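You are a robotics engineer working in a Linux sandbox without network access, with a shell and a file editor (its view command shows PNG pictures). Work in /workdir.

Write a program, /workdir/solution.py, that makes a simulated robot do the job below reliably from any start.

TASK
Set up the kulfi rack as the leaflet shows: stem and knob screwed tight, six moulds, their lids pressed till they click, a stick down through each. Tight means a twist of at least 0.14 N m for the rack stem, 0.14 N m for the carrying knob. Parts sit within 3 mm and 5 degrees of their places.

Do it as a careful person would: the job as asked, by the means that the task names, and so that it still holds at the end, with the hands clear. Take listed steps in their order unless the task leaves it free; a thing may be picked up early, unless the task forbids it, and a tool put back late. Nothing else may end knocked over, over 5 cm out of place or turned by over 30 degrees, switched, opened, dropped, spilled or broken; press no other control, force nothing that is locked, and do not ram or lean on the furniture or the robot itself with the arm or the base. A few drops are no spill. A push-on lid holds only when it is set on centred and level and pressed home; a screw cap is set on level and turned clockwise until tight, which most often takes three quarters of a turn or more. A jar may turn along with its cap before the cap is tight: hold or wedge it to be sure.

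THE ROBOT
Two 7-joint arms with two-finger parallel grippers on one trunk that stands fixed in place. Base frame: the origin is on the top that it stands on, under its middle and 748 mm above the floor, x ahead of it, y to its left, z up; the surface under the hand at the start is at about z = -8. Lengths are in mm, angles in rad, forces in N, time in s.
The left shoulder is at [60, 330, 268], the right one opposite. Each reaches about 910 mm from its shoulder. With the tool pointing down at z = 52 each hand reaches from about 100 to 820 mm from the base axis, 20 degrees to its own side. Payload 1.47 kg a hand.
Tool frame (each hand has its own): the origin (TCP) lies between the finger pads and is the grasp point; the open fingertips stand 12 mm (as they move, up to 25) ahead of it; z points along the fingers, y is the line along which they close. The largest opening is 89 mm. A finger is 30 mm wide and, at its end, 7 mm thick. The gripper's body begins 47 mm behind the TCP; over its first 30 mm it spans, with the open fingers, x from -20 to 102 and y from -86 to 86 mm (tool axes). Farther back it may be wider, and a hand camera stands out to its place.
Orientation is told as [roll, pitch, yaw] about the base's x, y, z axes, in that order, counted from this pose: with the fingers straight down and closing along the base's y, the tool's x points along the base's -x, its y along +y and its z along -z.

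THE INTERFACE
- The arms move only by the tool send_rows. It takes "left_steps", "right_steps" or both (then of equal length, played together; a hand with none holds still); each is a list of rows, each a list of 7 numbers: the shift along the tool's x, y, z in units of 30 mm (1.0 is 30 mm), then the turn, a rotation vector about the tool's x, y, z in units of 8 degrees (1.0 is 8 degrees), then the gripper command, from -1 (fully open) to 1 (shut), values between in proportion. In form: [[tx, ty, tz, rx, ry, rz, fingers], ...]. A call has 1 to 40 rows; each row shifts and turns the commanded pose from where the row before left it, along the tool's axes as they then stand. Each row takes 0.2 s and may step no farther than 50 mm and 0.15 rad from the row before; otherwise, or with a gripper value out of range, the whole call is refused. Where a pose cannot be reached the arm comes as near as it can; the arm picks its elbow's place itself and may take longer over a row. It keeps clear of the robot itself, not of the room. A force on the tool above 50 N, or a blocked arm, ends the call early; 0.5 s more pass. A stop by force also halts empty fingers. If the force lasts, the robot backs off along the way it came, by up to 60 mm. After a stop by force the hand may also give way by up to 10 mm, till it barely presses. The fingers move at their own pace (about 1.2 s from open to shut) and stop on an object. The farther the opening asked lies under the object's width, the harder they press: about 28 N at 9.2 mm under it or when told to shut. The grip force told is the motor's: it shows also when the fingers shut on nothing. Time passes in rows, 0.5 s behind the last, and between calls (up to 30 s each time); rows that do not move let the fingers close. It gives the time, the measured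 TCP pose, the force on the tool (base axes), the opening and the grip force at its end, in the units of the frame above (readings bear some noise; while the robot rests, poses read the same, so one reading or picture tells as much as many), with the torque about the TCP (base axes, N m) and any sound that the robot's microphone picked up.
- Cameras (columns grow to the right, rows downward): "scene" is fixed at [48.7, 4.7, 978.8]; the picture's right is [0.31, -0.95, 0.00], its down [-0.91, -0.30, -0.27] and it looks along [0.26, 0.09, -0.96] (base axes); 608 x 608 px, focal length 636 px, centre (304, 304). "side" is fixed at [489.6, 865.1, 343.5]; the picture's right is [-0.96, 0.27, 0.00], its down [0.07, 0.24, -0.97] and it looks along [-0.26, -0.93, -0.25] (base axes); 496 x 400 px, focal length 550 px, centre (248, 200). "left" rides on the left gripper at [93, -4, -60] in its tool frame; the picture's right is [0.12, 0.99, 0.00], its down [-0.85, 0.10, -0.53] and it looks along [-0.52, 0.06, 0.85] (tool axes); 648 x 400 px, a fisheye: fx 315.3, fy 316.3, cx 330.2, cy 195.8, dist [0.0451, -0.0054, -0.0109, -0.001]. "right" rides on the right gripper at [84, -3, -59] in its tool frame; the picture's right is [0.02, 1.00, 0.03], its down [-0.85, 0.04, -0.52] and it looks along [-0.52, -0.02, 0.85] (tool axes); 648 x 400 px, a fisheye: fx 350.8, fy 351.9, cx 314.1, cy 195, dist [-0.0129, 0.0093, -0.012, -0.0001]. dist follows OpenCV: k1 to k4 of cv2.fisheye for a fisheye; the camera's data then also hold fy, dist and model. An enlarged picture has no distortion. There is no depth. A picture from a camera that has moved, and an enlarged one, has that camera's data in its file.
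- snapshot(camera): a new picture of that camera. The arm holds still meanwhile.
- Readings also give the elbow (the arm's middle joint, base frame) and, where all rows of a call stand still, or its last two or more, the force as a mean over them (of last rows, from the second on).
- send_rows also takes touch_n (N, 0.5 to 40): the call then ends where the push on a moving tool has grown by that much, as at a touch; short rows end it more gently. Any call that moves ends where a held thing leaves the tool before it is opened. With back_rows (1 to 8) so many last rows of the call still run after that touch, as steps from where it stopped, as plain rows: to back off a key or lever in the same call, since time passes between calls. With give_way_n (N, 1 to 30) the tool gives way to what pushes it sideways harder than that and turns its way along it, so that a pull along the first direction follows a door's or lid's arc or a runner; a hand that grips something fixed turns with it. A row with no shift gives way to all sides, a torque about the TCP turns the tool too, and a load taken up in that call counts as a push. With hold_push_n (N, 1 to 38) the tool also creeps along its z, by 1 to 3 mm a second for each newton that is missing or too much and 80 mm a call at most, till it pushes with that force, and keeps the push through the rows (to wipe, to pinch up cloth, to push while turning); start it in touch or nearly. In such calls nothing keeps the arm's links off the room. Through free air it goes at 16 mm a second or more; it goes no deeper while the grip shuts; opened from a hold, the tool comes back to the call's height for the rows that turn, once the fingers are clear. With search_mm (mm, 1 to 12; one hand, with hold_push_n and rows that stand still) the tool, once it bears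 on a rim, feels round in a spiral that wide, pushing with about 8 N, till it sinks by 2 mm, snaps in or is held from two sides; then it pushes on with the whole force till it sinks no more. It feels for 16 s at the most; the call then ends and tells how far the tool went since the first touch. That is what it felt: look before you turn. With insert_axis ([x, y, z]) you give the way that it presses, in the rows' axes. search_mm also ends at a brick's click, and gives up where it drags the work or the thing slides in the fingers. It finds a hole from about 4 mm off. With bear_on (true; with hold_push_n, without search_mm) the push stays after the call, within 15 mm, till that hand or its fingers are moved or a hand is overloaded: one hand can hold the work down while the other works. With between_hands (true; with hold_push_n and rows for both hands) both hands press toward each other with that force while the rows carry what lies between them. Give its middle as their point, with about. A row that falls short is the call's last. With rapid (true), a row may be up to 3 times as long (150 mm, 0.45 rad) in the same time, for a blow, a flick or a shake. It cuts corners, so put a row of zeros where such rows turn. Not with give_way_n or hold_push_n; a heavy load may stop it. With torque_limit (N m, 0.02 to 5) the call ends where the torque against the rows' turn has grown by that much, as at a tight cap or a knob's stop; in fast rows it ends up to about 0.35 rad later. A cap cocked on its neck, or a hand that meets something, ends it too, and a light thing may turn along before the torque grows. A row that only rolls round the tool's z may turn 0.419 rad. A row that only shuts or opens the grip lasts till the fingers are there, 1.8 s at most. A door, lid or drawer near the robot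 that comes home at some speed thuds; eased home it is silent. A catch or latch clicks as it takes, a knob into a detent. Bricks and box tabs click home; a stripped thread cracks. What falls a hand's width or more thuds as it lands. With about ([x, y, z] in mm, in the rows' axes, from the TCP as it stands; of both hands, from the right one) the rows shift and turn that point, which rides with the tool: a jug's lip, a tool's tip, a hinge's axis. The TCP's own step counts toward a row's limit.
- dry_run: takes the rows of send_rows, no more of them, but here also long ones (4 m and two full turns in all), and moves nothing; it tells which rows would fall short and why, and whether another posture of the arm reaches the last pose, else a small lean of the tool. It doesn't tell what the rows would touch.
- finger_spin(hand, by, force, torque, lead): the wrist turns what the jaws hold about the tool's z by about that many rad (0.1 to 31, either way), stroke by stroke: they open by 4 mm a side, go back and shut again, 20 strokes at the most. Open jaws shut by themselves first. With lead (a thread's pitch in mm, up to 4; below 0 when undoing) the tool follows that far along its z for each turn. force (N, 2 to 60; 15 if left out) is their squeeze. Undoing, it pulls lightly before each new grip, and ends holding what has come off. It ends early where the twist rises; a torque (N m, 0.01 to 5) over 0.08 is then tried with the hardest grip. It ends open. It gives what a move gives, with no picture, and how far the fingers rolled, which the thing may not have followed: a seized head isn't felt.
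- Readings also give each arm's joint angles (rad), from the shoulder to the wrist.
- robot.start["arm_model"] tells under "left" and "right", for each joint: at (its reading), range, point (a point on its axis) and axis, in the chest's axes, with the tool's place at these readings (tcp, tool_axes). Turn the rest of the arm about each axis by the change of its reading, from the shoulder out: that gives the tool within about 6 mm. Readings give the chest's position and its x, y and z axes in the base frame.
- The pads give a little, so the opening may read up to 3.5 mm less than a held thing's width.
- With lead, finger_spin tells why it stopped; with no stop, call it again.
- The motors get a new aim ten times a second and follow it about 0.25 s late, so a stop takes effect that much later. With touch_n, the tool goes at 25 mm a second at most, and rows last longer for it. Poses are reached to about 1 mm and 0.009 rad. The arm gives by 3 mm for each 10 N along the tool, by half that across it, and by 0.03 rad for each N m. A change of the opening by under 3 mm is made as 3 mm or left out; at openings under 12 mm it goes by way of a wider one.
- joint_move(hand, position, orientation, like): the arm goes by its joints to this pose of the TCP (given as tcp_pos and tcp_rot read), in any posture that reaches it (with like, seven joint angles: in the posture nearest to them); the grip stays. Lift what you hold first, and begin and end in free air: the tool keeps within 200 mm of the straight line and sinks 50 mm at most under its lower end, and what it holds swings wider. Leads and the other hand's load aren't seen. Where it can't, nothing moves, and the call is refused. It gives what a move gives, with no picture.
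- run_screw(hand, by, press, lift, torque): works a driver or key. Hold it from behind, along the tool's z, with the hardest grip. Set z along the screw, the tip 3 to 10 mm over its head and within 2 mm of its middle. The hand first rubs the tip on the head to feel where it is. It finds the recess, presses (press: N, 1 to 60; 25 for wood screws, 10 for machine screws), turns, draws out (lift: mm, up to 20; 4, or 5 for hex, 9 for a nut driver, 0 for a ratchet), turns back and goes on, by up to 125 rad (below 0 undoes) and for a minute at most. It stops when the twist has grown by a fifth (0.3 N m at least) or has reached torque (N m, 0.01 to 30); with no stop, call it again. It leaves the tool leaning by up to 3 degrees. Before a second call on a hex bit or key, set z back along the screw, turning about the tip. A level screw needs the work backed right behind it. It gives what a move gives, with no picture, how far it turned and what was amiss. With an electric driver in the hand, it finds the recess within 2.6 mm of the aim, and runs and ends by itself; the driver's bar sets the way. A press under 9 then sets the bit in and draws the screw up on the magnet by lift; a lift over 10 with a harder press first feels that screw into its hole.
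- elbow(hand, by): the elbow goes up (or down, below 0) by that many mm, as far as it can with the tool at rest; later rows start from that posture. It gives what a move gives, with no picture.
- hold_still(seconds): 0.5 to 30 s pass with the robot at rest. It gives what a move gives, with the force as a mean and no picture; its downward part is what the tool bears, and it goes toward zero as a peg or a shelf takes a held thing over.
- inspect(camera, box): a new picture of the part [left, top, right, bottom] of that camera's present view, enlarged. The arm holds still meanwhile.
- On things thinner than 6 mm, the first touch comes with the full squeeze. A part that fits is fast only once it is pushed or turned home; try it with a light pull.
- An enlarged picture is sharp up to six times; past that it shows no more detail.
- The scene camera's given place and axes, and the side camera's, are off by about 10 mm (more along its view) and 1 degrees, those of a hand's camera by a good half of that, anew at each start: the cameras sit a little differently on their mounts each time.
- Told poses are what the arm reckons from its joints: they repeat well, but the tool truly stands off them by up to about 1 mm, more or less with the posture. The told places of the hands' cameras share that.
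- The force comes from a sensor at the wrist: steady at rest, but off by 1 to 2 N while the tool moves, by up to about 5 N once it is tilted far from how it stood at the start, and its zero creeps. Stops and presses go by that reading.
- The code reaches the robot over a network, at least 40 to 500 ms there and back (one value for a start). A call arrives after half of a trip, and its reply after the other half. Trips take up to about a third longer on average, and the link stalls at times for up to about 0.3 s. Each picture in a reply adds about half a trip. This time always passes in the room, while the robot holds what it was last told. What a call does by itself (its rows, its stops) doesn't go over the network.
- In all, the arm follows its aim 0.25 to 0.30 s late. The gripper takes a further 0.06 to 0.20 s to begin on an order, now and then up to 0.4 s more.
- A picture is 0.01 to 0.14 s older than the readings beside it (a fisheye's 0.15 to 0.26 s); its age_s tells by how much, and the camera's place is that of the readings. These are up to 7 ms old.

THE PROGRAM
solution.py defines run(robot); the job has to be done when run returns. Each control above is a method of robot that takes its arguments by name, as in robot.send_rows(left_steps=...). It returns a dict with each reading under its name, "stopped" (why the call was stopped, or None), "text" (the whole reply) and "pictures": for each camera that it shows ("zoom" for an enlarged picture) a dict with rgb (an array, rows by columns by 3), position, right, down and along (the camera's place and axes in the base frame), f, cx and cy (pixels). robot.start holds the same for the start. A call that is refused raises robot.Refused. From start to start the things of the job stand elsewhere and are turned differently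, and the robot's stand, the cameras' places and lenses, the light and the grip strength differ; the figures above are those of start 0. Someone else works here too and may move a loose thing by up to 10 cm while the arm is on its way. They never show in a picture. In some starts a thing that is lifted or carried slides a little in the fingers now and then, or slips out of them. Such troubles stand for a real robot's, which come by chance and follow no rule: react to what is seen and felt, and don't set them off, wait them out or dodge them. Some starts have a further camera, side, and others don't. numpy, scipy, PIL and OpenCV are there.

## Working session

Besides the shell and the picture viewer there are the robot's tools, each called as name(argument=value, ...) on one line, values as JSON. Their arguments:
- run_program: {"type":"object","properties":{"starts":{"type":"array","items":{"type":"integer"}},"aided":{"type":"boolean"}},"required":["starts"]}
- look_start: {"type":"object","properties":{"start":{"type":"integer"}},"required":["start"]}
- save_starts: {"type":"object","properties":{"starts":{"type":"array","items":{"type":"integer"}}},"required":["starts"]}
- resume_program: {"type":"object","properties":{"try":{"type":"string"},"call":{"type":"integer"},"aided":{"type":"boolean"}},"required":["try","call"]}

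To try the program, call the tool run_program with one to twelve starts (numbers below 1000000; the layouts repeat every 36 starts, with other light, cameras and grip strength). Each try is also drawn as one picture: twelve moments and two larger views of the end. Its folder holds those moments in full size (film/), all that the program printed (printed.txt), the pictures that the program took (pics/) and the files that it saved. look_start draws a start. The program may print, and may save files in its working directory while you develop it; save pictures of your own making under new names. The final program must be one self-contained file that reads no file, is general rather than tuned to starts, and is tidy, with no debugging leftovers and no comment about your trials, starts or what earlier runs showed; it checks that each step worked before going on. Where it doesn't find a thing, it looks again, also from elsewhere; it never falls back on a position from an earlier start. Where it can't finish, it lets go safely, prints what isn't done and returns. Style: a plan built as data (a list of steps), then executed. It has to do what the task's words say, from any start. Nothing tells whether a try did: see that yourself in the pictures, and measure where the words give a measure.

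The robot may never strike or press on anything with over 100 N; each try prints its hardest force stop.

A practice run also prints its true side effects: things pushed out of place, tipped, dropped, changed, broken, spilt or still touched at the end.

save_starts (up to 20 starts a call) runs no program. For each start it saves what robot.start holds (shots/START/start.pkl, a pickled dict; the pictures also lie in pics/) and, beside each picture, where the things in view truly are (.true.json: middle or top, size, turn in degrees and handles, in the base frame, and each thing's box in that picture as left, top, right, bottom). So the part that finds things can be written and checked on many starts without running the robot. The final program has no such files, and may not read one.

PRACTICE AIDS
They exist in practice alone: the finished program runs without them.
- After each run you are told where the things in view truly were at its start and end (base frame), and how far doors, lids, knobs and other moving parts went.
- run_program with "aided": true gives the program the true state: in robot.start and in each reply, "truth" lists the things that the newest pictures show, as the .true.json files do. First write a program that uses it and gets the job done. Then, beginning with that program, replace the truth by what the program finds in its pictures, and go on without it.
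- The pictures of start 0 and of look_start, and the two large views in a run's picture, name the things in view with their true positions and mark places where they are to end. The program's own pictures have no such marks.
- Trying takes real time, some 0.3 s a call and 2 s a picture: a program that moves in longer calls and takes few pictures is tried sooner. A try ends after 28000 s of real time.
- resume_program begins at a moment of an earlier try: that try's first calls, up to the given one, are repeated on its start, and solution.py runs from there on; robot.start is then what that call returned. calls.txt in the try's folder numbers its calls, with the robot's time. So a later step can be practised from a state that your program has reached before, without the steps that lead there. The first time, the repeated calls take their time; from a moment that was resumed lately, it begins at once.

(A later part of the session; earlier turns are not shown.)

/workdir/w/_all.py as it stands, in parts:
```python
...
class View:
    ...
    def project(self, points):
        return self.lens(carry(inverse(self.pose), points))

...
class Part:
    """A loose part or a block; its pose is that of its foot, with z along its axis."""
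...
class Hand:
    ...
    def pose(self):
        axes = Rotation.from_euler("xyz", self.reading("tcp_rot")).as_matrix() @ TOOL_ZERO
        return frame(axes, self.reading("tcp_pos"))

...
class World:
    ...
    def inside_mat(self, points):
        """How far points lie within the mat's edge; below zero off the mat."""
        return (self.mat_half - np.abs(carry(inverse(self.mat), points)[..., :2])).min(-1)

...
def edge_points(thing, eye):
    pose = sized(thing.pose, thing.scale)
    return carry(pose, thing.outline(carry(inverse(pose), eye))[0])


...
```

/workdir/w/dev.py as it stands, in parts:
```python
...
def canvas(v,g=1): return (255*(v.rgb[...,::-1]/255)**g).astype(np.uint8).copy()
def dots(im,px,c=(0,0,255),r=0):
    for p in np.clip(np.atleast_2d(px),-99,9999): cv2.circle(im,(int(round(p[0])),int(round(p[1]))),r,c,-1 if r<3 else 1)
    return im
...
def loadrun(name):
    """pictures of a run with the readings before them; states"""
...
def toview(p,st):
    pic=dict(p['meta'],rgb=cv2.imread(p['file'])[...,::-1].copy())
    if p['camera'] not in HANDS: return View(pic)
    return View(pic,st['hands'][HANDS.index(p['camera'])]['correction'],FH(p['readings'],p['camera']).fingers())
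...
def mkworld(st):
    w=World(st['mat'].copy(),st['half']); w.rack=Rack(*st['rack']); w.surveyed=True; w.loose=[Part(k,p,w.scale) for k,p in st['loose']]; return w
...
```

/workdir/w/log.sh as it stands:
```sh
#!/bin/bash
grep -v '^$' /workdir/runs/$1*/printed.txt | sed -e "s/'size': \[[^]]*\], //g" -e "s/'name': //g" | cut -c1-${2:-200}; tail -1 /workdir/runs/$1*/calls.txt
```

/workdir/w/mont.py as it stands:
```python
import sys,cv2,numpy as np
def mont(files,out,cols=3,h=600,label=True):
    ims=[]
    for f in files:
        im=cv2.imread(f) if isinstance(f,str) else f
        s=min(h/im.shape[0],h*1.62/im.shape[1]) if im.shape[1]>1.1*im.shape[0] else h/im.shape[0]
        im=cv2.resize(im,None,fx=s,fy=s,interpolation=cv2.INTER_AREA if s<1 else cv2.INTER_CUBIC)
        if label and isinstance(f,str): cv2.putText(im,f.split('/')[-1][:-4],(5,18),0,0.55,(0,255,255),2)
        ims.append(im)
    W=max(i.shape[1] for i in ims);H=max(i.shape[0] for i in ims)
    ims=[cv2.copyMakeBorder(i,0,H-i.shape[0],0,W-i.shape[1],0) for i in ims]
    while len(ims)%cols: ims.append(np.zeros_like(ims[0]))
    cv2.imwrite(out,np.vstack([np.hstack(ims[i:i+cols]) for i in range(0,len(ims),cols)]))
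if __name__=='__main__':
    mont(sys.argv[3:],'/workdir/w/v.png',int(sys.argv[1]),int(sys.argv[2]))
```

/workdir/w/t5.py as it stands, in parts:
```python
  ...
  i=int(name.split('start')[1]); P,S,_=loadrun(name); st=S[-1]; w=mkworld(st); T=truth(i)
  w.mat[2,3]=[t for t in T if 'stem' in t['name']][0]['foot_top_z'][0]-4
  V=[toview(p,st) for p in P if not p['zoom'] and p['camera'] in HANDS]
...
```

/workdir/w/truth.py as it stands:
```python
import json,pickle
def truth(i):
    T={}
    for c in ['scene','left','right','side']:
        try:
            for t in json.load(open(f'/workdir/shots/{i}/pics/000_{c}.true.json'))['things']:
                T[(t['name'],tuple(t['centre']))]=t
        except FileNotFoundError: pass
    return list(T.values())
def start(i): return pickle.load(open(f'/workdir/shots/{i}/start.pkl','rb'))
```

run_program(starts=[4,7,11,15,18,23,26,27,30,32,33,21], aided=true)

```text
start 4: the program ran to its end; ended at 249 s after 131 calls; force stops 0; side effects: none; picture: runs/017_start4/film.png
truly, at the start (base frame, mm): mould rack middle [295.0, 20.0, 36.0], turned -81.0 degrees; kulfi mould middle [293.0, 298.0, 45.0], turned -60.0 degrees; bamboo stick middle [495.0, -8.0, 76.0], turned 97.0 degrees; kulfi mould middle [120.0, 152.0, 37.0], turned 68.0 degrees; bamboo stick middle [489.0, 41.0, 76.0], turned 97.0 degrees; kulfi mould middle [115.0, 55.0, 37.0], turned 72.0 degrees; bamboo stick middle [483.0, 90.0, 76.0], turned 97.0 degrees; kulfi mould middle [271.0, 196.0, 45.0], turned -134.0 degrees; bamboo stick middle [477.0, 138.0, 76.0], turned 97.0 degrees; kulfi mould middle [365.0, 223.0, 45.0], turned -35.0 degrees; bamboo stick middle [471.0, 187.0, 76.0], turned 97.0 degrees; kulfi mould middle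 [545.0, 304.0, 15.0], turned 92.0 degrees; bamboo stick middle [465.0, 236.0, 76.0], turned 97.0 degrees; rack stem middle [500.0, -72.0, 66.0], turned -148.0 degrees; carrying knob middle [423.0, 42.0, 20.0], turned -68.0 degrees; mould lid middle [104.0, -174.0, 3.0], turned 143.0 degrees
truly, at the end (base frame, mm): mould rack middle [295.0, 20.0, 36.0], turned -81.0 degrees; kulfi mould middle [293.0, 298.0, 45.0], turned -60.0 degrees; bamboo stick middle [495.0, -8.0, 76.0], turned 97.0 degrees; kulfi mould middle [120.0, 152.0, 37.0], turned 68.0 degrees; bamboo stick middle [489.0, 41.0, 76.0], turned 97.0 degrees; kulfi mould middle [115.0, 55.0, 37.0], turned 72.0 degrees; bamboo stick middle [483.0, 90.0, 76.0], turned 97.0 degrees; kulfi mould middle [271.0, 196.0, 45.0], turned -134.0 degrees; bamboo stick middle [477.0, 138.0, 76.0], turned 97.0 degrees; kulfi mould middle [365.0, 223.0, 45.0], turned -35.0 degrees; bamboo stick middle [471.0, 187.0, 76.0], turned 97.0 degrees; kulfi mould middle [545.0, 304.0, 15.0], turned 92.0 degrees; bamboo stick middle [465.0, 236.0, 76.0], turned 97.0 degrees; rack stem middle [500.0, -72.0, 66.0], turned -148.0 degrees; carrying knob middle [423.0, 42.0, 20.0], turned -68.0 degrees; mould lid middle [104.0, -174.0, 3.0], turned 143.0 degrees
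4.87] tilt 84.5 moved [-0.22 -1.75  0.51] share 0.20
survey [147.4  -95.27  23.52] 3.2730613485010203 True right ['mould']
   examine mould [ 212.3  -131.87   48.83] tilt 179.0 moved [-2.84 -0.51  2.05] share 0.36
survey [ 170.99 -273.71   23.52] 3.2730613485010203 True right ['mould']
survey [427.36 304.89  23.52] 3.2730613485010203 True right ['mould']
survey [258.82 282.6   23.52] 3.2730613485010203 True left ['mould']
== state 1 surveyed call 131 sim 248.5 real 415 cpu 94
missing ['mould']

start 7: the program ran to its end; ended at 156 s after 94 calls; force stops 0; side effects: none; picture: runs/017_start7/film.png
truly, at the start (base frame, mm): mould rack middle [247.0, -113.0, 36.0], turned 53.0 degrees; kulfi mould middle [207.0, 61.0, 44.0], turned 106.0 degrees; bamboo stick middle [484.0, -58.0, 72.0], turned 102.0 degrees; kulfi mould middle [155.0, 199.0, 44.0], turned -159.0 degrees; bamboo stick middle [475.0, -14.0, 72.0], turned 102.0 degrees; kulfi mould middle [209.0, 181.0, 44.0], turned 6.0 degrees; bamboo stick middle [461.0, 29.0, 72.0], turned 108.0 degrees; kulfi mould middle [97.0, 64.0, 17.0], turned 117.0 degrees; bamboo stick middle [456.0, 73.0, 72.0], turned 102.0 degrees; kulfi mould middle [381.0, 64.0, 44.0], turned -171.0 degrees; bamboo stick middle [443.0, 115.0, 72.0], turned 101.0 degrees; kulfi mould middle [269.0, 167.0, 44.0], turned -35.0 degrees; bamboo stick middle [438.0, 161.0, 72.0], turned 102.0 degrees; rack stem middle [511.0, -184.0, 63.0], turned 139.0 degrees; carrying knob middle [437.0, -125.0, 21.0], turned -64.0 degrees; mould lid middle [254.0, -419.0, 11.0], turned 16.0 degrees
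truly, at the end (base frame, mm): mould rack middle [247.0, -113.0, 36.0], turned 53.0 degrees; kulfi mould middle [207.0, 61.0, 44.0], turned 106.0 degrees; bamboo stick middle [484.0, -58.0, 72.0], turned 102.0 degrees; kulfi mould middle [155.0, 199.0, 44.0], turned -159.0 degrees; bamboo stick middle [475.0, -14.0, 72.0], turned 102.0 degrees; kulfi mould middle [209.0, 181.0, 44.0], turned 6.0 degrees; bamboo stick middle [461.0, 29.0, 72.0], turned 108.0 degrees; kulfi mould middle [97.0, 64.0, 17.0], turned 117.0 degrees; bamboo stick middle [456.0, 73.0, 72.0], turned 102.0 degrees; kulfi mould middle [381.0, 64.0, 44.0], turned -171.0 degrees; bamboo stick middle [443.0, 115.0, 72.0], turned 101.0 degrees; kulfi mould middle [269.0, 167.0, 44.0], turned -35.0 degrees; bamboo stick middle [438.0, 161.0, 72.0], turned 102.0 degrees; rack stem middle [511.0, -184.0, 63.0], turned 139.0 degrees; carrying knob middle [437.0, -125.0, 21.0], turned -64.0 degrees; mould lid middle [254.0, -419.0, 11.0], turned 16.0 degrees
 examine mould [156.35 198.41  45.01] tilt 0.1 moved [0.12 0.12 0.02] share 0.92
   examine mould [210.19 180.43  45.2 ] tilt 0.1 moved [ 0.62 -0.01  0.35] share 0.98
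survey [ 59.46 136.53  26.23] None False right ['mould']
survey [105.14 -37.58  26.23] None False right ['mould']
survey [ 59.46 136.53  26.23] 3.3981851952731876 True left ['mould']
   examine mould [97.68 63.03 14.6 ] tilt 84.1 moved [ 0.23  0.63 -2.1 ] share 0.94
== state 1 surveyed call 94 sim 149.4 real 315 cpu 59
missing []

start 11: the program ran to its end; ended at 144 s after 96 calls; force stops 0; side effects: none; picture: runs/017_start11/film.png
truly, at the start (base frame, mm): mould rack middle [213.0, -9.0, 32.0], turned 152.0 degrees; kulfi mould middle [133.0, 240.0, 32.0], turned 128.0 degrees; bamboo stick middle [483.0, -74.0, 66.0], turned 94.0 degrees; kulfi mould middle [252.0, 204.0, 39.0], turned 74.0 degrees; bamboo stick middle [483.0, -35.0, 66.0], turned 94.0 degrees; kulfi mould middle [242.0, 308.0, 39.0], turned -81.0 degrees; bamboo stick middle [482.0, 8.0, 66.0], turned 94.0 degrees; kulfi mould middle [322.0, 183.0, 39.0], turned -14.0 degrees; bamboo stick middle [475.0, 50.0, 66.0], turned 94.0 degrees; kulfi mould middle [400.0, 115.0, 39.0], turned 70.0 degrees; bamboo stick middle [472.0, 96.0, 66.0], turned 94.0 degrees; kulfi mould middle [406.0, 297.0, 39.0], turned -106.0 degrees; bamboo stick middle [469.0, 135.0, 66.0], turned 94.0 degrees; rack stem middle [469.0, -156.0, 58.0], turned 157.0 degrees; carrying knob middle [357.0, 52.0, 18.0], turned 60.0 degrees; mould lid middle [223.0, -183.0, 10.0], turned -90.0 degrees
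truly, at the end (base frame, mm): mould rack middle [213.0, -9.0, 32.0], turned 152.0 degrees; kulfi mould middle [133.0, 240.0, 32.0], turned 128.0 degrees; bamboo stick middle [483.0, -74.0, 66.0], turned 94.0 degrees; kulfi mould middle [252.0, 204.0, 39.0], turned 74.0 degrees; bamboo stick middle [483.0, -35.0, 66.0], turned 94.0 degrees; kulfi mould middle [242.0, 308.0, 39.0], turned -81.0 degrees; bamboo stick middle [482.0, 8.0, 66.0], turned 94.0 degrees; kulfi mould middle [322.0, 183.0, 39.0], turned -14.0 degrees; bamboo stick middle [475.0, 50.0, 66.0], turned 94.0 degrees; kulfi mould middle [400.0, 115.0, 39.0], turned 70.0 degrees; bamboo stick middle [472.0, 96.0, 66.0], turned 94.0 degrees; kulfi mould middle [406.0, 297.0, 39.0], turned -106.0 degrees; bamboo stick middle [469.0, 135.0, 66.0], turned 94.0 degrees; rack stem middle [469.0, -156.0, 58.0], turned 157.0 degrees; carrying knob middle [357.0, 52.0, 18.0], turned 60.0 degrees; mould lid middle [223.0, -183.0, 10.0], turned -90.0 degrees
 0.93
survey [481.89 249.04  22.26] None False right ['mould']
   examine mould [404.2  298.03  38.26] tilt 0.7 moved [ 0.19 -0.3  -0.77] share 0.97
survey [313.12 269.45  22.26] None False right ['mould']
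   examine mould [239.71 308.14  38.17] tilt 0.6 moved [ 0.66 -0.16 -0.64] share 0.98
survey [154.28 288.65  22.26] None False left ['mould']
   examine mould [133.4  240.05  32.63] tilt 0.1 moved [-0.48 -2.67  1.55] share 0.98
== state 1 surveyed call 96 sim 143.2 real 293 cpu 50
missing []

start 15: the program ran to its end; ended at 139 s after 83 calls; force stops 0; side effects: none; picture: runs/017_start15/film.png
truly, at the start (base frame, mm): mould rack middle [198.0, 58.0, 30.0], turned -91.0 degrees; kulfi mould middle [260.0, 221.0, 40.0], turned 161.0 degrees; bamboo stick middle [507.0, -23.0, 68.0], turned 78.0 degrees; kulfi mould middle [324.0, 243.0, 40.0], turned 162.0 degrees; bamboo stick middle [520.0, 21.0, 68.0], turned 78.0 degrees; kulfi mould middle [396.0, 145.0, 40.0], turned 169.0 degrees; bamboo stick middle [526.0, 66.0, 68.0], turned 78.0 degrees; kulfi mould middle [336.0, 355.0, 40.0], turned -143.0 degrees; bamboo stick middle [535.0, 111.0, 68.0], turned 78.0 degrees; kulfi mould middle [457.0, 109.0, 40.0], turned -31.0 degrees; bamboo stick middle [549.0, 154.0, 68.0], turned 78.0 degrees; kulfi mould middle [408.0, 327.0, 40.0], turned 153.0 degrees; bamboo stick middle [554.0, 200.0, 68.0], turned 78.0 degrees; rack stem middle [501.0, -116.0, 60.0], turned -53.0 degrees; carrying knob middle [383.0, -107.0, 17.0], turned -146.0 degrees; mould lid middle [286.0, -109.0, 9.0], turned 29.0 degrees
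truly, at the end (base frame, mm): mould rack middle [198.0, 58.0, 30.0], turned -91.0 degrees; kulfi mould middle [260.0, 221.0, 40.0], turned 161.0 degrees; bamboo stick middle [507.0, -23.0, 68.0], turned 78.0 degrees; kulfi mould middle [324.0, 243.0, 40.0], turned 162.0 degrees; bamboo stick middle [520.0, 21.0, 68.0], turned 78.0 degrees; kulfi mould middle [396.0, 145.0, 40.0], turned 169.0 degrees; bamboo stick middle [526.0, 66.0, 68.0], turned 78.0 degrees; kulfi mould middle [336.0, 355.0, 40.0], turned -143.0 degrees; bamboo stick middle [535.0, 111.0, 68.0], turned 78.0 degrees; kulfi mould middle [457.0, 109.0, 40.0], turned -31.0 degrees; bamboo stick middle [549.0, 154.0, 68.0], turned 78.0 degrees; kulfi mould middle [408.0, 327.0, 40.0], turned 153.0 degrees; bamboo stick middle [554.0, 200.0, 68.0], turned 78.0 degrees; rack stem middle [501.0, -116.0, 60.0], turned -53.0 degrees; carrying knob middle [383.0, -107.0, 17.0], turned -146.0 degrees; mould lid middle [286.0, -109.0, 9.0], turned 29.0 degrees
 223.33  37.31] tilt 1.5 moved [ 1.55 -1.78  6.46] share 0.77
   examine mould [324.06 244.8   39.47] tilt 0.8 moved [-0.09  0.11 -0.69] share 0.81
survey [553.42 288.54  20.3 ] None False right ['mould']
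survey [385.75 316.56  20.3 ] None False right ['mould']
   examine mould [407.23 328.15  40.57] tilt 0.0 moved [-0.17 -0.12  0.47] share 0.97
   examine mould [335.37 356.3   39.93] tilt 0.5 moved [-0.43 -0.12 -0.  ] share 0.79
== state 1 surveyed call 83 sim 137.5 real 249 cpu 40
missing []

start 18: the program ran to its end; ended at 170 s after 101 calls; force stops 0; side effects: none; picture: runs/017_start18/film.png
truly, at the start (base frame, mm): mould rack middle [204.0, 94.0, 28.0], turned 81.0 degrees; kulfi mould middle [314.0, 346.0, 37.0], turned 36.0 degrees; bamboo stick middle [512.0, 61.0, 66.0], turned 83.0 degrees; kulfi mould middle [224.0, 460.0, 29.0], turned 112.0 degrees; bamboo stick middle [518.0, 106.0, 66.0], turned 83.0 degrees; kulfi mould middle [207.0, 346.0, 29.0], turned -39.0 degrees; bamboo stick middle [524.0, 151.0, 66.0], turned 83.0 degrees; kulfi mould middle [186.0, 220.0, 9.0], turned 88.0 degrees; bamboo stick middle [529.0, 196.0, 66.0], turned 83.0 degrees; kulfi mould middle [462.0, 170.0, 37.0], turned -121.0 degrees; bamboo stick middle [535.0, 241.0, 66.0], turned 83.0 degrees; kulfi mould middle [377.0, 391.0, 37.0], turned 130.0 degrees; bamboo stick middle [541.0, 286.0, 66.0], turned 83.0 degrees; rack stem middle [517.0, -46.0, 57.0], turned 38.0 degrees; carrying knob middle [517.0, -115.0, 14.0], turned 176.0 degrees; mould lid middle [234.0, -120.0, 6.0], turned 166.0 degrees
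truly, at the end (base frame, mm): mould rack middle [204.0, 94.0, 28.0], turned 81.0 degrees; kulfi mould middle [314.0, 346.0, 37.0], turned 36.0 degrees; bamboo stick middle [512.0, 61.0, 66.0], turned 83.0 degrees; kulfi mould middle [224.0, 460.0, 29.0], turned 112.0 degrees; bamboo stick middle [518.0, 106.0, 66.0], turned 83.0 degrees; kulfi mould middle [207.0, 346.0, 29.0], turned -39.0 degrees; bamboo stick middle [524.0, 151.0, 66.0], turned 83.0 degrees; kulfi mould middle [186.0, 220.0, 9.0], turned 88.0 degrees; bamboo stick middle [529.0, 196.0, 66.0], turned 83.0 degrees; kulfi mould middle [462.0, 170.0, 37.0], turned -121.0 degrees; bamboo stick middle [535.0, 241.0, 66.0], turned 83.0 degrees; kulfi mould middle [377.0, 391.0, 37.0], turned 130.0 degrees; bamboo stick middle [541.0, 286.0, 66.0], turned 83.0 degrees; rack stem middle [517.0, -46.0, 57.0], turned 38.0 degrees; carrying knob middle [517.0, -115.0, 14.0], turned 176.0 degrees; mould lid middle [234.0, -120.0, 6.0], turned 166.0 degrees
.04] share 0.86
survey [169.63 368.84  18.18] None False left ['mould']
survey [162.25 188.99  18.18] None False left ['mould']
survey [169.63 368.84  18.18] 3.10060620493931 True left ['mould']
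   examine mould [278.8  414.6   17.75] tilt 85.0 moved [2.62 1.9  0.04] share 0.14
survey [162.25 188.99  18.18] 3.10060620493931 True left ['mould']
   examine mould [187.47 221.79   7.43] tilt 84.4 moved [-0.2  -0.4  -1.89] share 0.92
== state 1 surveyed call 101 sim 164.3 real 347 cpu 67
missing []

start 23: the program ran to its end; ended at 142 s after 91 calls; force stops 0; side effects: none; picture: runs/017_start23/film.png
truly, at the start (base frame, mm): mould rack middle [276.0, -44.0, 35.0], turned 173.0 degrees; kulfi mould middle [124.0, 195.0, 36.0], turned -141.0 degrees; bamboo stick middle [477.0, -82.0, 74.0], turned 81.0 degrees; kulfi mould middle [227.0, 191.0, 43.0], turned 120.0 degrees; bamboo stick middle [484.0, -34.0, 74.0], turned 81.0 degrees; kulfi mould middle [249.0, 97.0, 43.0], turned 78.0 degrees; bamboo stick middle [492.0, 19.0, 74.0], turned 61.0 degrees; kulfi mould middle [301.0, 278.0, 43.0], turned 36.0 degrees; bamboo stick middle [500.0, 62.0, 74.0], turned 81.0 degrees; kulfi mould middle [373.0, 176.0, 43.0], turned -54.0 degrees; bamboo stick middle [505.0, 115.0, 74.0], turned 85.0 degrees; kulfi mould middle [504.0, 222.0, 43.0], turned -5.0 degrees; bamboo stick middle [515.0, 163.0, 74.0], turned 74.0 degrees; rack stem middle [464.0, -165.0, 65.0], turned -127.0 degrees; carrying knob middle [405.0, -109.0, 19.0], turned -138.0 degrees; mould lid middle [63.0, -235.0, 2.0], turned 53.0 degrees
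truly, at the end (base frame, mm): mould rack middle [276.0, -44.0, 35.0], turned 173.0 degrees; kulfi mould middle [124.0, 195.0, 36.0], turned -141.0 degrees; bamboo stick middle [477.0, -82.0, 74.0], turned 81.0 degrees; kulfi mould middle [227.0, 191.0, 43.0], turned 120.0 degrees; bamboo stick middle [484.0, -34.0, 74.0], turned 81.0 degrees; kulfi mould middle [249.0, 97.0, 43.0], turned 78.0 degrees; bamboo stick middle [492.0, 19.0, 74.0], turned 61.0 degrees; kulfi mould middle [301.0, 278.0, 43.0], turned 36.0 degrees; bamboo stick middle [500.0, 62.0, 74.0], turned 81.0 degrees; kulfi mould middle [373.0, 176.0, 43.0], turned -54.0 degrees; bamboo stick middle [505.0, 115.0, 74.0], turned 85.0 degrees; kulfi mould middle [504.0, 222.0, 43.0], turned -5.0 degrees; bamboo stick middle [515.0, 163.0, 74.0], turned 74.0 degrees; rack stem middle [464.0, -165.0, 65.0], turned -127.0 degrees; carrying knob middle [405.0, -109.0, 19.0], turned -138.0 degrees; mould lid middle [63.0, -235.0, 2.0], turned 53.0 degrees
e 0.98
   examine mould [481.83 250.59  43.12] tilt 1.7 moved [-3.5   2.74 -0.47] share 0.04
survey [312.9  248.45  21.39] None False right ['mould']
   examine mould [301.72 277.69  44.15] tilt 0.0 moved [ 0.31 -0.12  0.29] share 0.97
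survey [154.21 268.92  21.39] None False left ['mould']
survey [131.18  90.4   21.39] None False left ['mould']
   examine mould [122.62 194.84  34.37] tilt 0.5 moved [ 0.08  0.27 -1.13] share 0.96
== state 1 surveyed call 91 sim 141.2 real 302 cpu 53
missing []

start 26: the program ran to its end; ended at 169 s after 99 calls; force stops 0; side effects: none; picture: runs/017_start26/film.png
truly, at the start (base frame, mm): mould rack middle [323.0, 48.0, 29.0], turned -94.0 degrees; kulfi mould middle [118.0, 92.0, 29.0], turned 43.0 degrees; bamboo stick middle [550.0, 244.0, 64.0], turned -97.0 degrees; kulfi mould middle [220.0, 359.0, 9.0], turned -92.0 degrees; bamboo stick middle [540.0, 202.0, 64.0], turned -97.0 degrees; kulfi mould middle [347.0, 262.0, 37.0], turned -39.0 degrees; bamboo stick middle [535.0, 159.0, 64.0], turned -97.0 degrees; kulfi mould middle [211.0, 299.0, 10.0], turned -101.0 degrees; bamboo stick middle [530.0, 116.0, 64.0], turned -97.0 degrees; kulfi mould middle [421.0, 213.0, 37.0], turned 134.0 degrees; bamboo stick middle [524.0, 73.0, 64.0], turned -97.0 degrees; kulfi mould middle [470.0, 344.0, 37.0], turned -165.0 degrees; bamboo stick middle [519.0, 30.0, 64.0], turned -97.0 degrees; rack stem middle [491.0, -95.0, 55.0], turned 55.0 degrees; carrying knob middle [430.0, 111.0, 15.0], turned 89.0 degrees; mould lid middle [189.0, 164.0, -1.0], turned 14.0 degrees
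truly, at the end (base frame, mm): mould rack middle [323.0, 48.0, 29.0], turned -94.0 degrees; kulfi mould middle [118.0, 92.0, 29.0], turned 43.0 degrees; bamboo stick middle [550.0, 244.0, 64.0], turned -97.0 degrees; kulfi mould middle [220.0, 359.0, 9.0], turned -92.0 degrees; bamboo stick middle [540.0, 202.0, 64.0], turned -97.0 degrees; kulfi mould middle [347.0, 262.0, 37.0], turned -39.0 degrees; bamboo stick middle [535.0, 159.0, 64.0], turned -97.0 degrees; kulfi mould middle [211.0, 299.0, 10.0], turned -101.0 degrees; bamboo stick middle [530.0, 116.0, 64.0], turned -97.0 degrees; kulfi mould middle [421.0, 213.0, 37.0], turned 134.0 degrees; bamboo stick middle [524.0, 73.0, 64.0], turned -97.0 degrees; kulfi mould middle [470.0, 344.0, 37.0], turned -165.0 degrees; bamboo stick middle [519.0, 30.0, 64.0], turned -97.0 degrees; rack stem middle [491.0, -95.0, 55.0], turned 55.0 degrees; carrying knob middle [430.0, 111.0, 15.0], turned 89.0 degrees; mould lid middle [189.0, 164.0, -1.0], turned 14.0 degrees
hare 0.25
survey [194.99 362.94  19.34] None False left ['mould']
survey [166.16 185.27  19.34] None False left ['mould']
survey [194.99 362.94  19.34] 2.9807427837550784 True left ['mould']
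   examine mould [210.37 295.89   6.79] tilt 84.4 moved [ 0.31 -0.97 -2.8 ] share 0.87
survey [166.16 185.27  19.34] 2.9807427837550784 True left ['mould']
   examine mould [221.17 360.12   7.66] tilt 84.8 moved [ 3.82  3.85 -2.21] share 0.88
== state 1 surveyed call 99 sim 162.9 real 328 cpu 67
missing []

start 27: the program ran to its end; ended at 181 s after 94 calls; force stops 0; side effects: none; picture: runs/017_start27/film.png
truly, at the start (base frame, mm): mould rack middle [184.0, 96.0, 33.0], turned 88.0 degrees; kulfi mould middle [298.0, 335.0, 41.0], turned -24.0 degrees; bamboo stick middle [416.0, 12.0, 68.0], turned 82.0 degrees; kulfi mould middle [252.0, 269.0, 41.0], turned 13.0 degrees; bamboo stick middle [425.0, 55.0, 68.0], turned 97.0 degrees; kulfi mould middle [150.0, 272.0, 34.0], turned -30.0 degrees; bamboo stick middle [432.0, 94.0, 68.0], turned 82.0 degrees; kulfi mould middle [179.0, 391.0, 34.0], turned 158.0 degrees; bamboo stick middle [434.0, 138.0, 68.0], turned 82.0 degrees; kulfi mould middle [285.0, -26.0, 41.0], turned 118.0 degrees; bamboo stick middle [441.0, 185.0, 68.0], turned 82.0 degrees; kulfi mould middle [394.0, 382.0, 41.0], turned 179.0 degrees; bamboo stick middle [447.0, 224.0, 68.0], turned 82.0 degrees; rack stem middle [372.0, -82.0, 60.0], turned -2.0 degrees; carrying knob middle [336.0, 32.0, 19.0], turned 86.0 degrees; mould lid middle [128.0, -95.0, 11.0], turned 174.0 degrees
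truly, at the end (base frame, mm): mould rack middle [184.0, 96.0, 33.0], turned 88.0 degrees; kulfi mould middle [298.0, 335.0, 41.0], turned -24.0 degrees; bamboo stick middle [416.0, 12.0, 68.0], turned 82.0 degrees; kulfi mould middle [252.0, 269.0, 41.0], turned 13.0 degrees; bamboo stick middle [425.0, 55.0, 68.0], turned 97.0 degrees; kulfi mould middle [150.0, 272.0, 34.0], turned -30.0 degrees; bamboo stick middle [432.0, 94.0, 68.0], turned 82.0 degrees; kulfi mould middle [179.0, 391.0, 34.0], turned 158.0 degrees; bamboo stick middle [434.0, 138.0, 68.0], turned 82.0 degrees; kulfi mould middle [285.0, -26.0, 41.0], turned 118.0 degrees; bamboo stick middle [441.0, 185.0, 68.0], turned 82.0 degrees; kulfi mould middle [394.0, 382.0, 41.0], turned 179.0 degrees; bamboo stick middle [447.0, 224.0, 68.0], turned 82.0 degrees; rack stem middle [372.0, -82.0, 60.0], turned -2.0 degrees; carrying knob middle [336.0, 32.0, 19.0], turned 86.0 degrees; mould lid middle [128.0, -95.0, 11.0], turned 174.0 degrees
36 271.69  32.63] tilt 0.4 moved [ 0.13 -0.09 -0.75] share 0.97
survey [462.89 314.19  23.39] None False left ['mould']
   examine mould [394.04 381.66  40.27] tilt 0.7 moved [-0.14  0.26 -1.18] share 0.90
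survey [297.51 353.57  23.39] None False left ['mould']
   examine mould [297.96 334.66  41.16] tilt 0.0 moved [ 0.24  0.48 -0.31] share 0.98
   examine mould [179.08 391.28  32.59] tilt 0.4 moved [ 0.36 -0.16 -0.61] share 0.91
== state 1 surveyed call 94 sim 178.9 real 310 cpu 58
missing []

start 30: the program ran to its end; ended at 219 s after 120 calls; force stops 0; side effects: none; picture: runs/017_start30/film.png
truly, at the start (base frame, mm): mould rack middle [306.0, -52.0, 30.0], turned -96.0 degrees; kulfi mould middle [372.0, 264.0, 38.0], turned 63.0 degrees; bamboo stick middle [490.0, -97.0, 66.0], turned 71.0 degrees; kulfi mould middle [107.0, 95.0, 30.0], turned -178.0 degrees; bamboo stick middle [506.0, -59.0, 66.0], turned 71.0 degrees; kulfi mould middle [165.0, 13.0, 30.0], turned -165.0 degrees; bamboo stick middle [520.0, -17.0, 66.0], turned 71.0 degrees; kulfi mould middle [222.0, 254.0, 10.0], turned -49.0 degrees; bamboo stick middle [532.0, 27.0, 66.0], turned 71.0 degrees; kulfi mould middle [438.0, -21.0, 38.0], turned -76.0 degrees; bamboo stick middle [548.0, 73.0, 66.0], turned 71.0 degrees; kulfi mould middle [461.0, 259.0, 38.0], turned 84.0 degrees; bamboo stick middle [561.0, 112.0, 66.0], turned 71.0 degrees; rack stem middle [484.0, -186.0, 57.0], turned -140.0 degrees; carrying knob middle [494.0, -267.0, 15.0], turned -110.0 degrees; mould lid middle [195.0, -176.0, 7.0], turned 65.0 degrees
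truly, at the end (base frame, mm): mould rack middle [306.0, -52.0, 30.0], turned -96.0 degrees; kulfi mould middle [372.0, 264.0, 38.0], turned 63.0 degrees; bamboo stick middle [490.0, -97.0, 66.0], turned 71.0 degrees; kulfi mould middle [107.0, 95.0, 30.0], turned -178.0 degrees; bamboo stick middle [506.0, -59.0, 66.0], turned 71.0 degrees; kulfi mould middle [165.0, 13.0, 30.0], turned -165.0 degrees; bamboo stick middle [520.0, -17.0, 66.0], turned 71.0 degrees; kulfi mould middle [222.0, 254.0, 10.0], turned -49.0 degrees; bamboo stick middle [532.0, 27.0, 66.0], turned 71.0 degrees; kulfi mould middle [438.0, -21.0, 38.0], turned -76.0 degrees; bamboo stick middle [548.0, 73.0, 66.0], turned 71.0 degrees; kulfi mould middle [461.0, 259.0, 38.0], turned 84.0 degrees; bamboo stick middle [561.0, 112.0, 66.0], turned 71.0 degrees; rack stem middle [484.0, -186.0, 57.0], turned -140.0 degrees; carrying knob middle [494.0, -267.0, 15.0], turned -110.0 degrees; mould lid middle [195.0, -176.0, 7.0], turned 65.0 degrees
19.64] 2.92134390511806 True left ['mould']
survey [  96.9  -274.77   19.64] 2.92134390511806 True right ['mould']
survey [371.01 217.23  19.64] 2.92134390511806 True right ['mould']
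survey [536.9  180.09  19.64] 2.92134390511806 True right ['mould']
   examine mould [521.59 304.95  19.02] tilt 85.0 moved [-1.13  2.92  0.02] share 0.06
   examine mould [615.68  73.08  34.29] tilt 177.2 moved [ 3.68 -4.01  3.99] share 0.34
== state 1 surveyed call 120 sim 212.8 real 386 cpu 89
missing ['mould']

start 32: the program ran to its end; ended at 156 s after 93 calls; force stops 0; side effects: none; picture: runs/017_start32/film.png
truly, at the start (base frame, mm): mould rack middle [226.0, 12.0, 29.0], turned -98.0 degrees; kulfi mould middle [272.0, 145.0, 37.0], turned -45.0 degrees; bamboo stick middle [505.0, -33.0, 64.0], turned 88.0 degrees; kulfi mould middle [294.0, 305.0, 37.0], turned 111.0 degrees; bamboo stick middle [507.0, 10.0, 64.0], turned 88.0 degrees; kulfi mould middle [357.0, 211.0, 37.0], turned 154.0 degrees; bamboo stick middle [509.0, 54.0, 64.0], turned 88.0 degrees; kulfi mould middle [162.0, 186.0, 29.0], turned -47.0 degrees; bamboo stick middle [511.0, 97.0, 64.0], turned 88.0 degrees; kulfi mould middle [460.0, 151.0, 37.0], turned -176.0 degrees; bamboo stick middle [513.0, 141.0, 64.0], turned 88.0 degrees; kulfi mould middle [549.0, 236.0, 37.0], turned -7.0 degrees; bamboo stick middle [514.0, 184.0, 64.0], turned 88.0 degrees; rack stem middle [472.0, -140.0, 56.0], turned -33.0 degrees; carrying knob middle [475.0, -257.0, 15.0], turned -21.0 degrees; mould lid middle [154.0, -223.0, 3.0], turned 142.0 degrees
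truly, at the end (base frame, mm): mould rack middle [226.0, 12.0, 29.0], turned -98.0 degrees; kulfi mould middle [272.0, 145.0, 37.0], turned -45.0 degrees; bamboo stick middle [505.0, -33.0, 64.0], turned 88.0 degrees; kulfi mould middle [294.0, 305.0, 37.0], turned 111.0 degrees; bamboo stick middle [507.0, 10.0, 64.0], turned 88.0 degrees; kulfi mould middle [357.0, 211.0, 37.0], turned 154.0 degrees; bamboo stick middle [509.0, 54.0, 64.0], turned 88.0 degrees; kulfi mould middle [162.0, 186.0, 29.0], turned -47.0 degrees; bamboo stick middle [511.0, 97.0, 64.0], turned 88.0 degrees; kulfi mould middle [460.0, 151.0, 37.0], turned -176.0 degrees; bamboo stick middle [513.0, 141.0, 64.0], turned 88.0 degrees; kulfi mould middle [549.0, 236.0, 37.0], turned -7.0 degrees; bamboo stick middle [514.0, 184.0, 64.0], turned 88.0 degrees; rack stem middle [472.0, -140.0, 56.0], turned -33.0 degrees; carrying knob middle [475.0, -257.0, 15.0], turned -21.0 degrees; mould lid middle [154.0, -223.0, 3.0], turned 142.0 degrees
 0.98
survey [506.59 257.94  18.32] None False right ['mould']
   examine mould [549.15 236.71  36.12] tilt 0.4 moved [-0.27  0.2   0.24] share 0.98
survey [338.36 282.41  18.32] None False right ['mould']
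   examine mould [293.94 306.12  36.57] tilt 0.1 moved [ 0.28 -0.16  0.23] share 0.98
survey [180.03 305.44  18.32] None False left ['mould']
   examine mould [161.71 186.74  29.1 ] tilt 0.3 moved [-0.04  1.09  1.44] share 0.87
== state 1 surveyed call 93 sim 155.4 real 280 cpu 46
missing []

start 33: the program ran to its end; ended at 159 s after 98 calls; force stops 0; side effects: none; picture: runs/017_start33/film.png
truly, at the start (base frame, mm): mould rack middle [298.0, 101.0, 38.0], turned -89.0 degrees; kulfi mould middle [105.0, 96.0, 38.0], turned -124.0 degrees; bamboo stick middle [484.0, 49.0, 74.0], turned 82.0 degrees; kulfi mould middle [228.0, 406.0, 46.0], turned -81.0 degrees; bamboo stick middle [495.0, 93.0, 74.0], turned 82.0 degrees; kulfi mould middle [325.0, 410.0, 46.0], turned 55.0 degrees; bamboo stick middle [501.0, 138.0, 74.0], turned 82.0 degrees; kulfi mould middle [41.0, 185.0, 38.0], turned -133.0 degrees; bamboo stick middle [503.0, 183.0, 74.0], turned 82.0 degrees; kulfi mould middle [383.0, 240.0, 46.0], turned 152.0 degrees; bamboo stick middle [515.0, 227.0, 74.0], turned 82.0 degrees; kulfi mould middle [504.0, 349.0, 46.0], turned -47.0 degrees; bamboo stick middle [521.0, 272.0, 74.0], turned 82.0 degrees; rack stem middle [471.0, -39.0, 65.0], turned -124.0 degrees; carrying knob middle [388.0, 18.0, 23.0], turned 44.0 degrees; mould lid middle [126.0, 179.0, 7.0], turned 30.0 degrees
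truly, at the end (base frame, mm): mould rack middle [298.0, 101.0, 38.0], turned -89.0 degrees; kulfi mould middle [105.0, 96.0, 38.0], turned -124.0 degrees; bamboo stick middle [484.0, 49.0, 74.0], turned 82.0 degrees; kulfi mould middle [228.0, 406.0, 46.0], turned -81.0 degrees; bamboo stick middle [495.0, 93.0, 74.0], turned 82.0 degrees; kulfi mould middle [325.0, 410.0, 46.0], turned 55.0 degrees; bamboo stick middle [501.0, 138.0, 74.0], turned 82.0 degrees; kulfi mould middle [41.0, 185.0, 38.0], turned -133.0 degrees; bamboo stick middle [503.0, 183.0, 74.0], turned 82.0 degrees; kulfi mould middle [383.0, 240.0, 46.0], turned 152.0 degrees; bamboo stick middle [515.0, 227.0, 74.0], turned 82.0 degrees; kulfi mould middle [504.0, 349.0, 46.0], turned -47.0 degrees; bamboo stick middle [521.0, 272.0, 74.0], turned 82.0 degrees; rack stem middle [471.0, -39.0, 65.0], turned -124.0 degrees; carrying knob middle [388.0, 18.0, 23.0], turned 44.0 degrees; mould lid middle [126.0, 179.0, 7.0], turned 30.0 degrees
  44.92] tilt 0.1 moved [0.52 0.06 0.01] share 0.98
   examine mould [229.41 406.77  44.12] tilt 0.4 moved [ 0.45 -0.7  -0.17] share 0.93
survey [159.81 369.71  25.45] None False left ['lid', 'mould']
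survey [144.25 190.38  25.45] None False left ['lid', 'mould']
   examine lid [127.76 178.27   6.84] tilt 0.1 moved [-0.27  0.42  0.91] share 0.74
   examine mould [ 42.06 184.95  37.88] tilt 0.4 moved [-0.94  0.29  1.58] share 0.82
== state 1 surveyed call 98 sim 156.9 real 317 cpu 57
missing []

start 21: the program ran to its end; ended at 156 s after 94 calls; force stops 0; side effects: none; picture: runs/017_start21/film.png
truly, at the start (base frame, mm): mould rack middle [268.0, -85.0, 28.0], turned -79.0 degrees; kulfi mould middle [97.0, 54.0, 28.0], turned 67.0 degrees; bamboo stick middle [447.0, -99.0, 62.0], turned 101.0 degrees; kulfi mould middle [191.0, 209.0, 35.0], turned 54.0 degrees; bamboo stick middle [439.0, -56.0, 62.0], turned 101.0 degrees; kulfi mould middle [77.0, -69.0, 28.0], turned 3.0 degrees; bamboo stick middle [431.0, -14.0, 62.0], turned 101.0 degrees; kulfi mould middle [187.0, 80.0, 35.0], turned -101.0 degrees; bamboo stick middle [419.0, 28.0, 62.0], turned 101.0 degrees; kulfi mould middle [277.0, 50.0, 35.0], turned 164.0 degrees; bamboo stick middle [415.0, 71.0, 62.0], turned 101.0 degrees; kulfi mould middle [403.0, 186.0, 35.0], turned 47.0 degrees; bamboo stick middle [407.0, 114.0, 62.0], turned 101.0 degrees; rack stem middle [458.0, -165.0, 54.0], turned -157.0 degrees; carrying knob middle [460.0, -282.0, 13.0], turned -55.0 degrees; mould lid middle [311.0, -393.0, 6.0], turned 59.0 degrees
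truly, at the end (base frame, mm): mould rack middle [268.0, -85.0, 28.0], turned -79.0 degrees; kulfi mould middle [97.0, 54.0, 28.0], turned 67.0 degrees; bamboo stick middle [447.0, -99.0, 62.0], turned 101.0 degrees; kulfi mould middle [191.0, 209.0, 35.0], turned 54.0 degrees; bamboo stick middle [439.0, -56.0, 62.0], turned 101.0 degrees; kulfi mould middle [77.0, -69.0, 28.0], turned 3.0 degrees; bamboo stick middle [431.0, -14.0, 62.0], turned 101.0 degrees; kulfi mould middle [187.0, 80.0, 35.0], turned -101.0 degrees; bamboo stick middle [419.0, 28.0, 62.0], turned 101.0 degrees; kulfi mould middle [277.0, 50.0, 35.0], turned 164.0 degrees; bamboo stick middle [415.0, 71.0, 62.0], turned 101.0 degrees; kulfi mould middle [403.0, 186.0, 35.0], turned 47.0 degrees; bamboo stick middle [407.0, 114.0, 62.0], turned 101.0 degrees; rack stem middle [458.0, -165.0, 54.0], turned -157.0 degrees; carrying knob middle [460.0, -282.0, 13.0], turned -55.0 degrees; mould lid middle [311.0, -393.0, 6.0], turned 59.0 degrees
 -0.31] share 0.98
survey [195.78 157.82  16.31] None False right ['mould']
   examine mould [189.73 209.25  34.33] tilt 0.0 moved [0.67 0.37 0.17] share 0.98
   examine mould [95.08 54.22 26.21] tilt 0.6 moved [1.5  1.22 0.37] share 0.89
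survey [ 39.47 123.66  16.31] None False left ['mould']
survey [ 77.89 -52.19  16.31] None False left ['mould']
   examine mould [ 76.56 -69.55  26.32] tilt 0.2 moved [0.45 0.08 0.38] share 0.98
== state 1 surveyed call 94 sim 154.5 real 273 cpu 41
missing []
```

```bash
cd /workdir/w && cat > t6.py <<'EOF'
from dev import *
import collections
D=collections.defaultdict(list); ims=[]
for d in sorted(glob.glob('/workdir/runs/%s_*'%sys.argv[1])):
    P,S,log=loadrun(d.split('/')[-1]); st=S[-1]; w=mkworld(st); i=int(d.split('start')[1]); T=truth(i%36)
    zt=[t for t in T if 'stem' in t['name']][0]['foot_top_z'][0]-4*w.scale
    print(i,'s %.3f'%w.scale,'half',w.mat_half.round(),'dz %.1f'%(w.mat[2,3]-zt),'blocks z',[round(p.pose[2,3]-w.mat[2,3],1) for p in w.loose if 'block' in p.kind],'rack inside %.0f'%w.inside_mat(w.rack.pose[:3,3]),'nfit',open(d+'/printed.txt').read().count('\n[0')+1, 'ref',sum(isinstance(l[2],str) for l in log),'leant' in open(d+'/printed.txt').read())
    for p in P:
        for tag,k in p['notes']:
            D[k['part'][0]].append(round(float(k['share']),2))
            if .33<k['share']<.62:
                v=toview(p,st); im=dots(canvas(v),v.project(edge_points(Part(k['part'][0],k['seen'],w.scale),v.eye)),(0,255,255),2); cv2.putText(im,'%d %s %.2f'%(i,k['part'][0],k['share']),(5,40),0,1.2,(0,0,255),3); ims.append(im)
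for k in D: print(k,len(D[k]),sorted(D[k])[:22],np.median(D[k]))
mont(ims,'v.png',5,380)
EOF
python t6.py 017 | sed 's/np.float64//g'
```

```text
11 s 0.924 half [174. 373.] dz -0.0 blocks z [(-0.8), (-1.3)] rack inside 37 nfit 2 ref 1 False
15 s 0.988 half [175. 394.] dz 0.3 blocks z [(-0.7), (-0.3)] rack inside -30 nfit 2 ref 0 False
18 s 0.986 half [169. 373.] dz 0.1 blocks z [(-0.4), (-0.2)] rack inside -18 nfit 3 ref 0 False
21 s 0.944 half [172. 383.] dz -0.9 blocks z [(-0.8), (-0.4)] rack inside 120 nfit 2 ref 0 False
23 s 1.056 half [169. 372.] dz 0.6 blocks z [(0.6), (-0.3)] rack inside 99 nfit 2 ref 0 False
26 s 0.941 half [172. 388.] dz 0.1 blocks z [(-0.4), (-0.4)] rack inside 114 nfit 2 ref 0 False
27 s 0.948 half [174. 372.] dz 0.2 blocks z [(-0.8), (-1.3)] rack inside 57 nfit 2 ref 0 False
30 s 0.975 half [175. 393.] dz 1.5 blocks z [(-0.8), (-0.3)] rack inside 102 nfit 2 ref 1 False
32 s 0.944 half [167. 379.] dz -0.9 blocks z [(-0.7), (-0.7)] rack inside 22 nfit 2 ref 0 False
33 s 0.980 half [168. 392.] dz -0.6 blocks z [(-0.6), (-0.4)] rack inside 107 nfit 2 ref 0 False
4 s 1.071 half [175. 369.] dz 1.8 blocks z [(-1.3), (-1.3)] rack inside 114 nfit 2 ref 1 False
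7 s 0.960 half [169. 388.] dz 1.1 blocks z [(-0.4), (-0.5)] rack inside 60 nfit 2 ref 0 False
stick block 29 [0.12, 0.12, 0.12, 0.12, 0.13, 0.17, 0.18, 0.21, 0.22, 0.24, 0.27, 0.28, 0.29, 0.29, 0.3, 0.36, 0.43, 0.47, 0.48, 0.74, 0.74, 0.75] 0.3
stem block 12 [0.78, 0.78, 0.78, 0.8, 0.8, 0.82, 0.82, 0.83, 0.83, 0.86, 0.89, 0.92] 0.82
lid 72 [0.55, 0.6, 0.63, 0.66, 0.68, 0.69, 0.69, 0.7, 0.7, 0.7, 0.7, 0.71, 0.71, 0.71, 0.71, 0.72, 0.73, 0.73, 0.73, 0.73, 0.73, 0.73] 0.76
knob 12 [0.78, 0.89, 0.89, 0.93, 0.93, 0.95, 0.95, 0.96, 0.96, 0.96, 0.96, 0.96] 0.95
mould 85 [0.04, 0.06, 0.09, 0.1, 0.11, 0.14, 0.17, 0.17, 0.2, 0.24, 0.25, 0.26, 0.27, 0.28, 0.34, 0.35, 0.36, 0.76, 0.77, 0.79, 0.8, 0.8] 0.92
```

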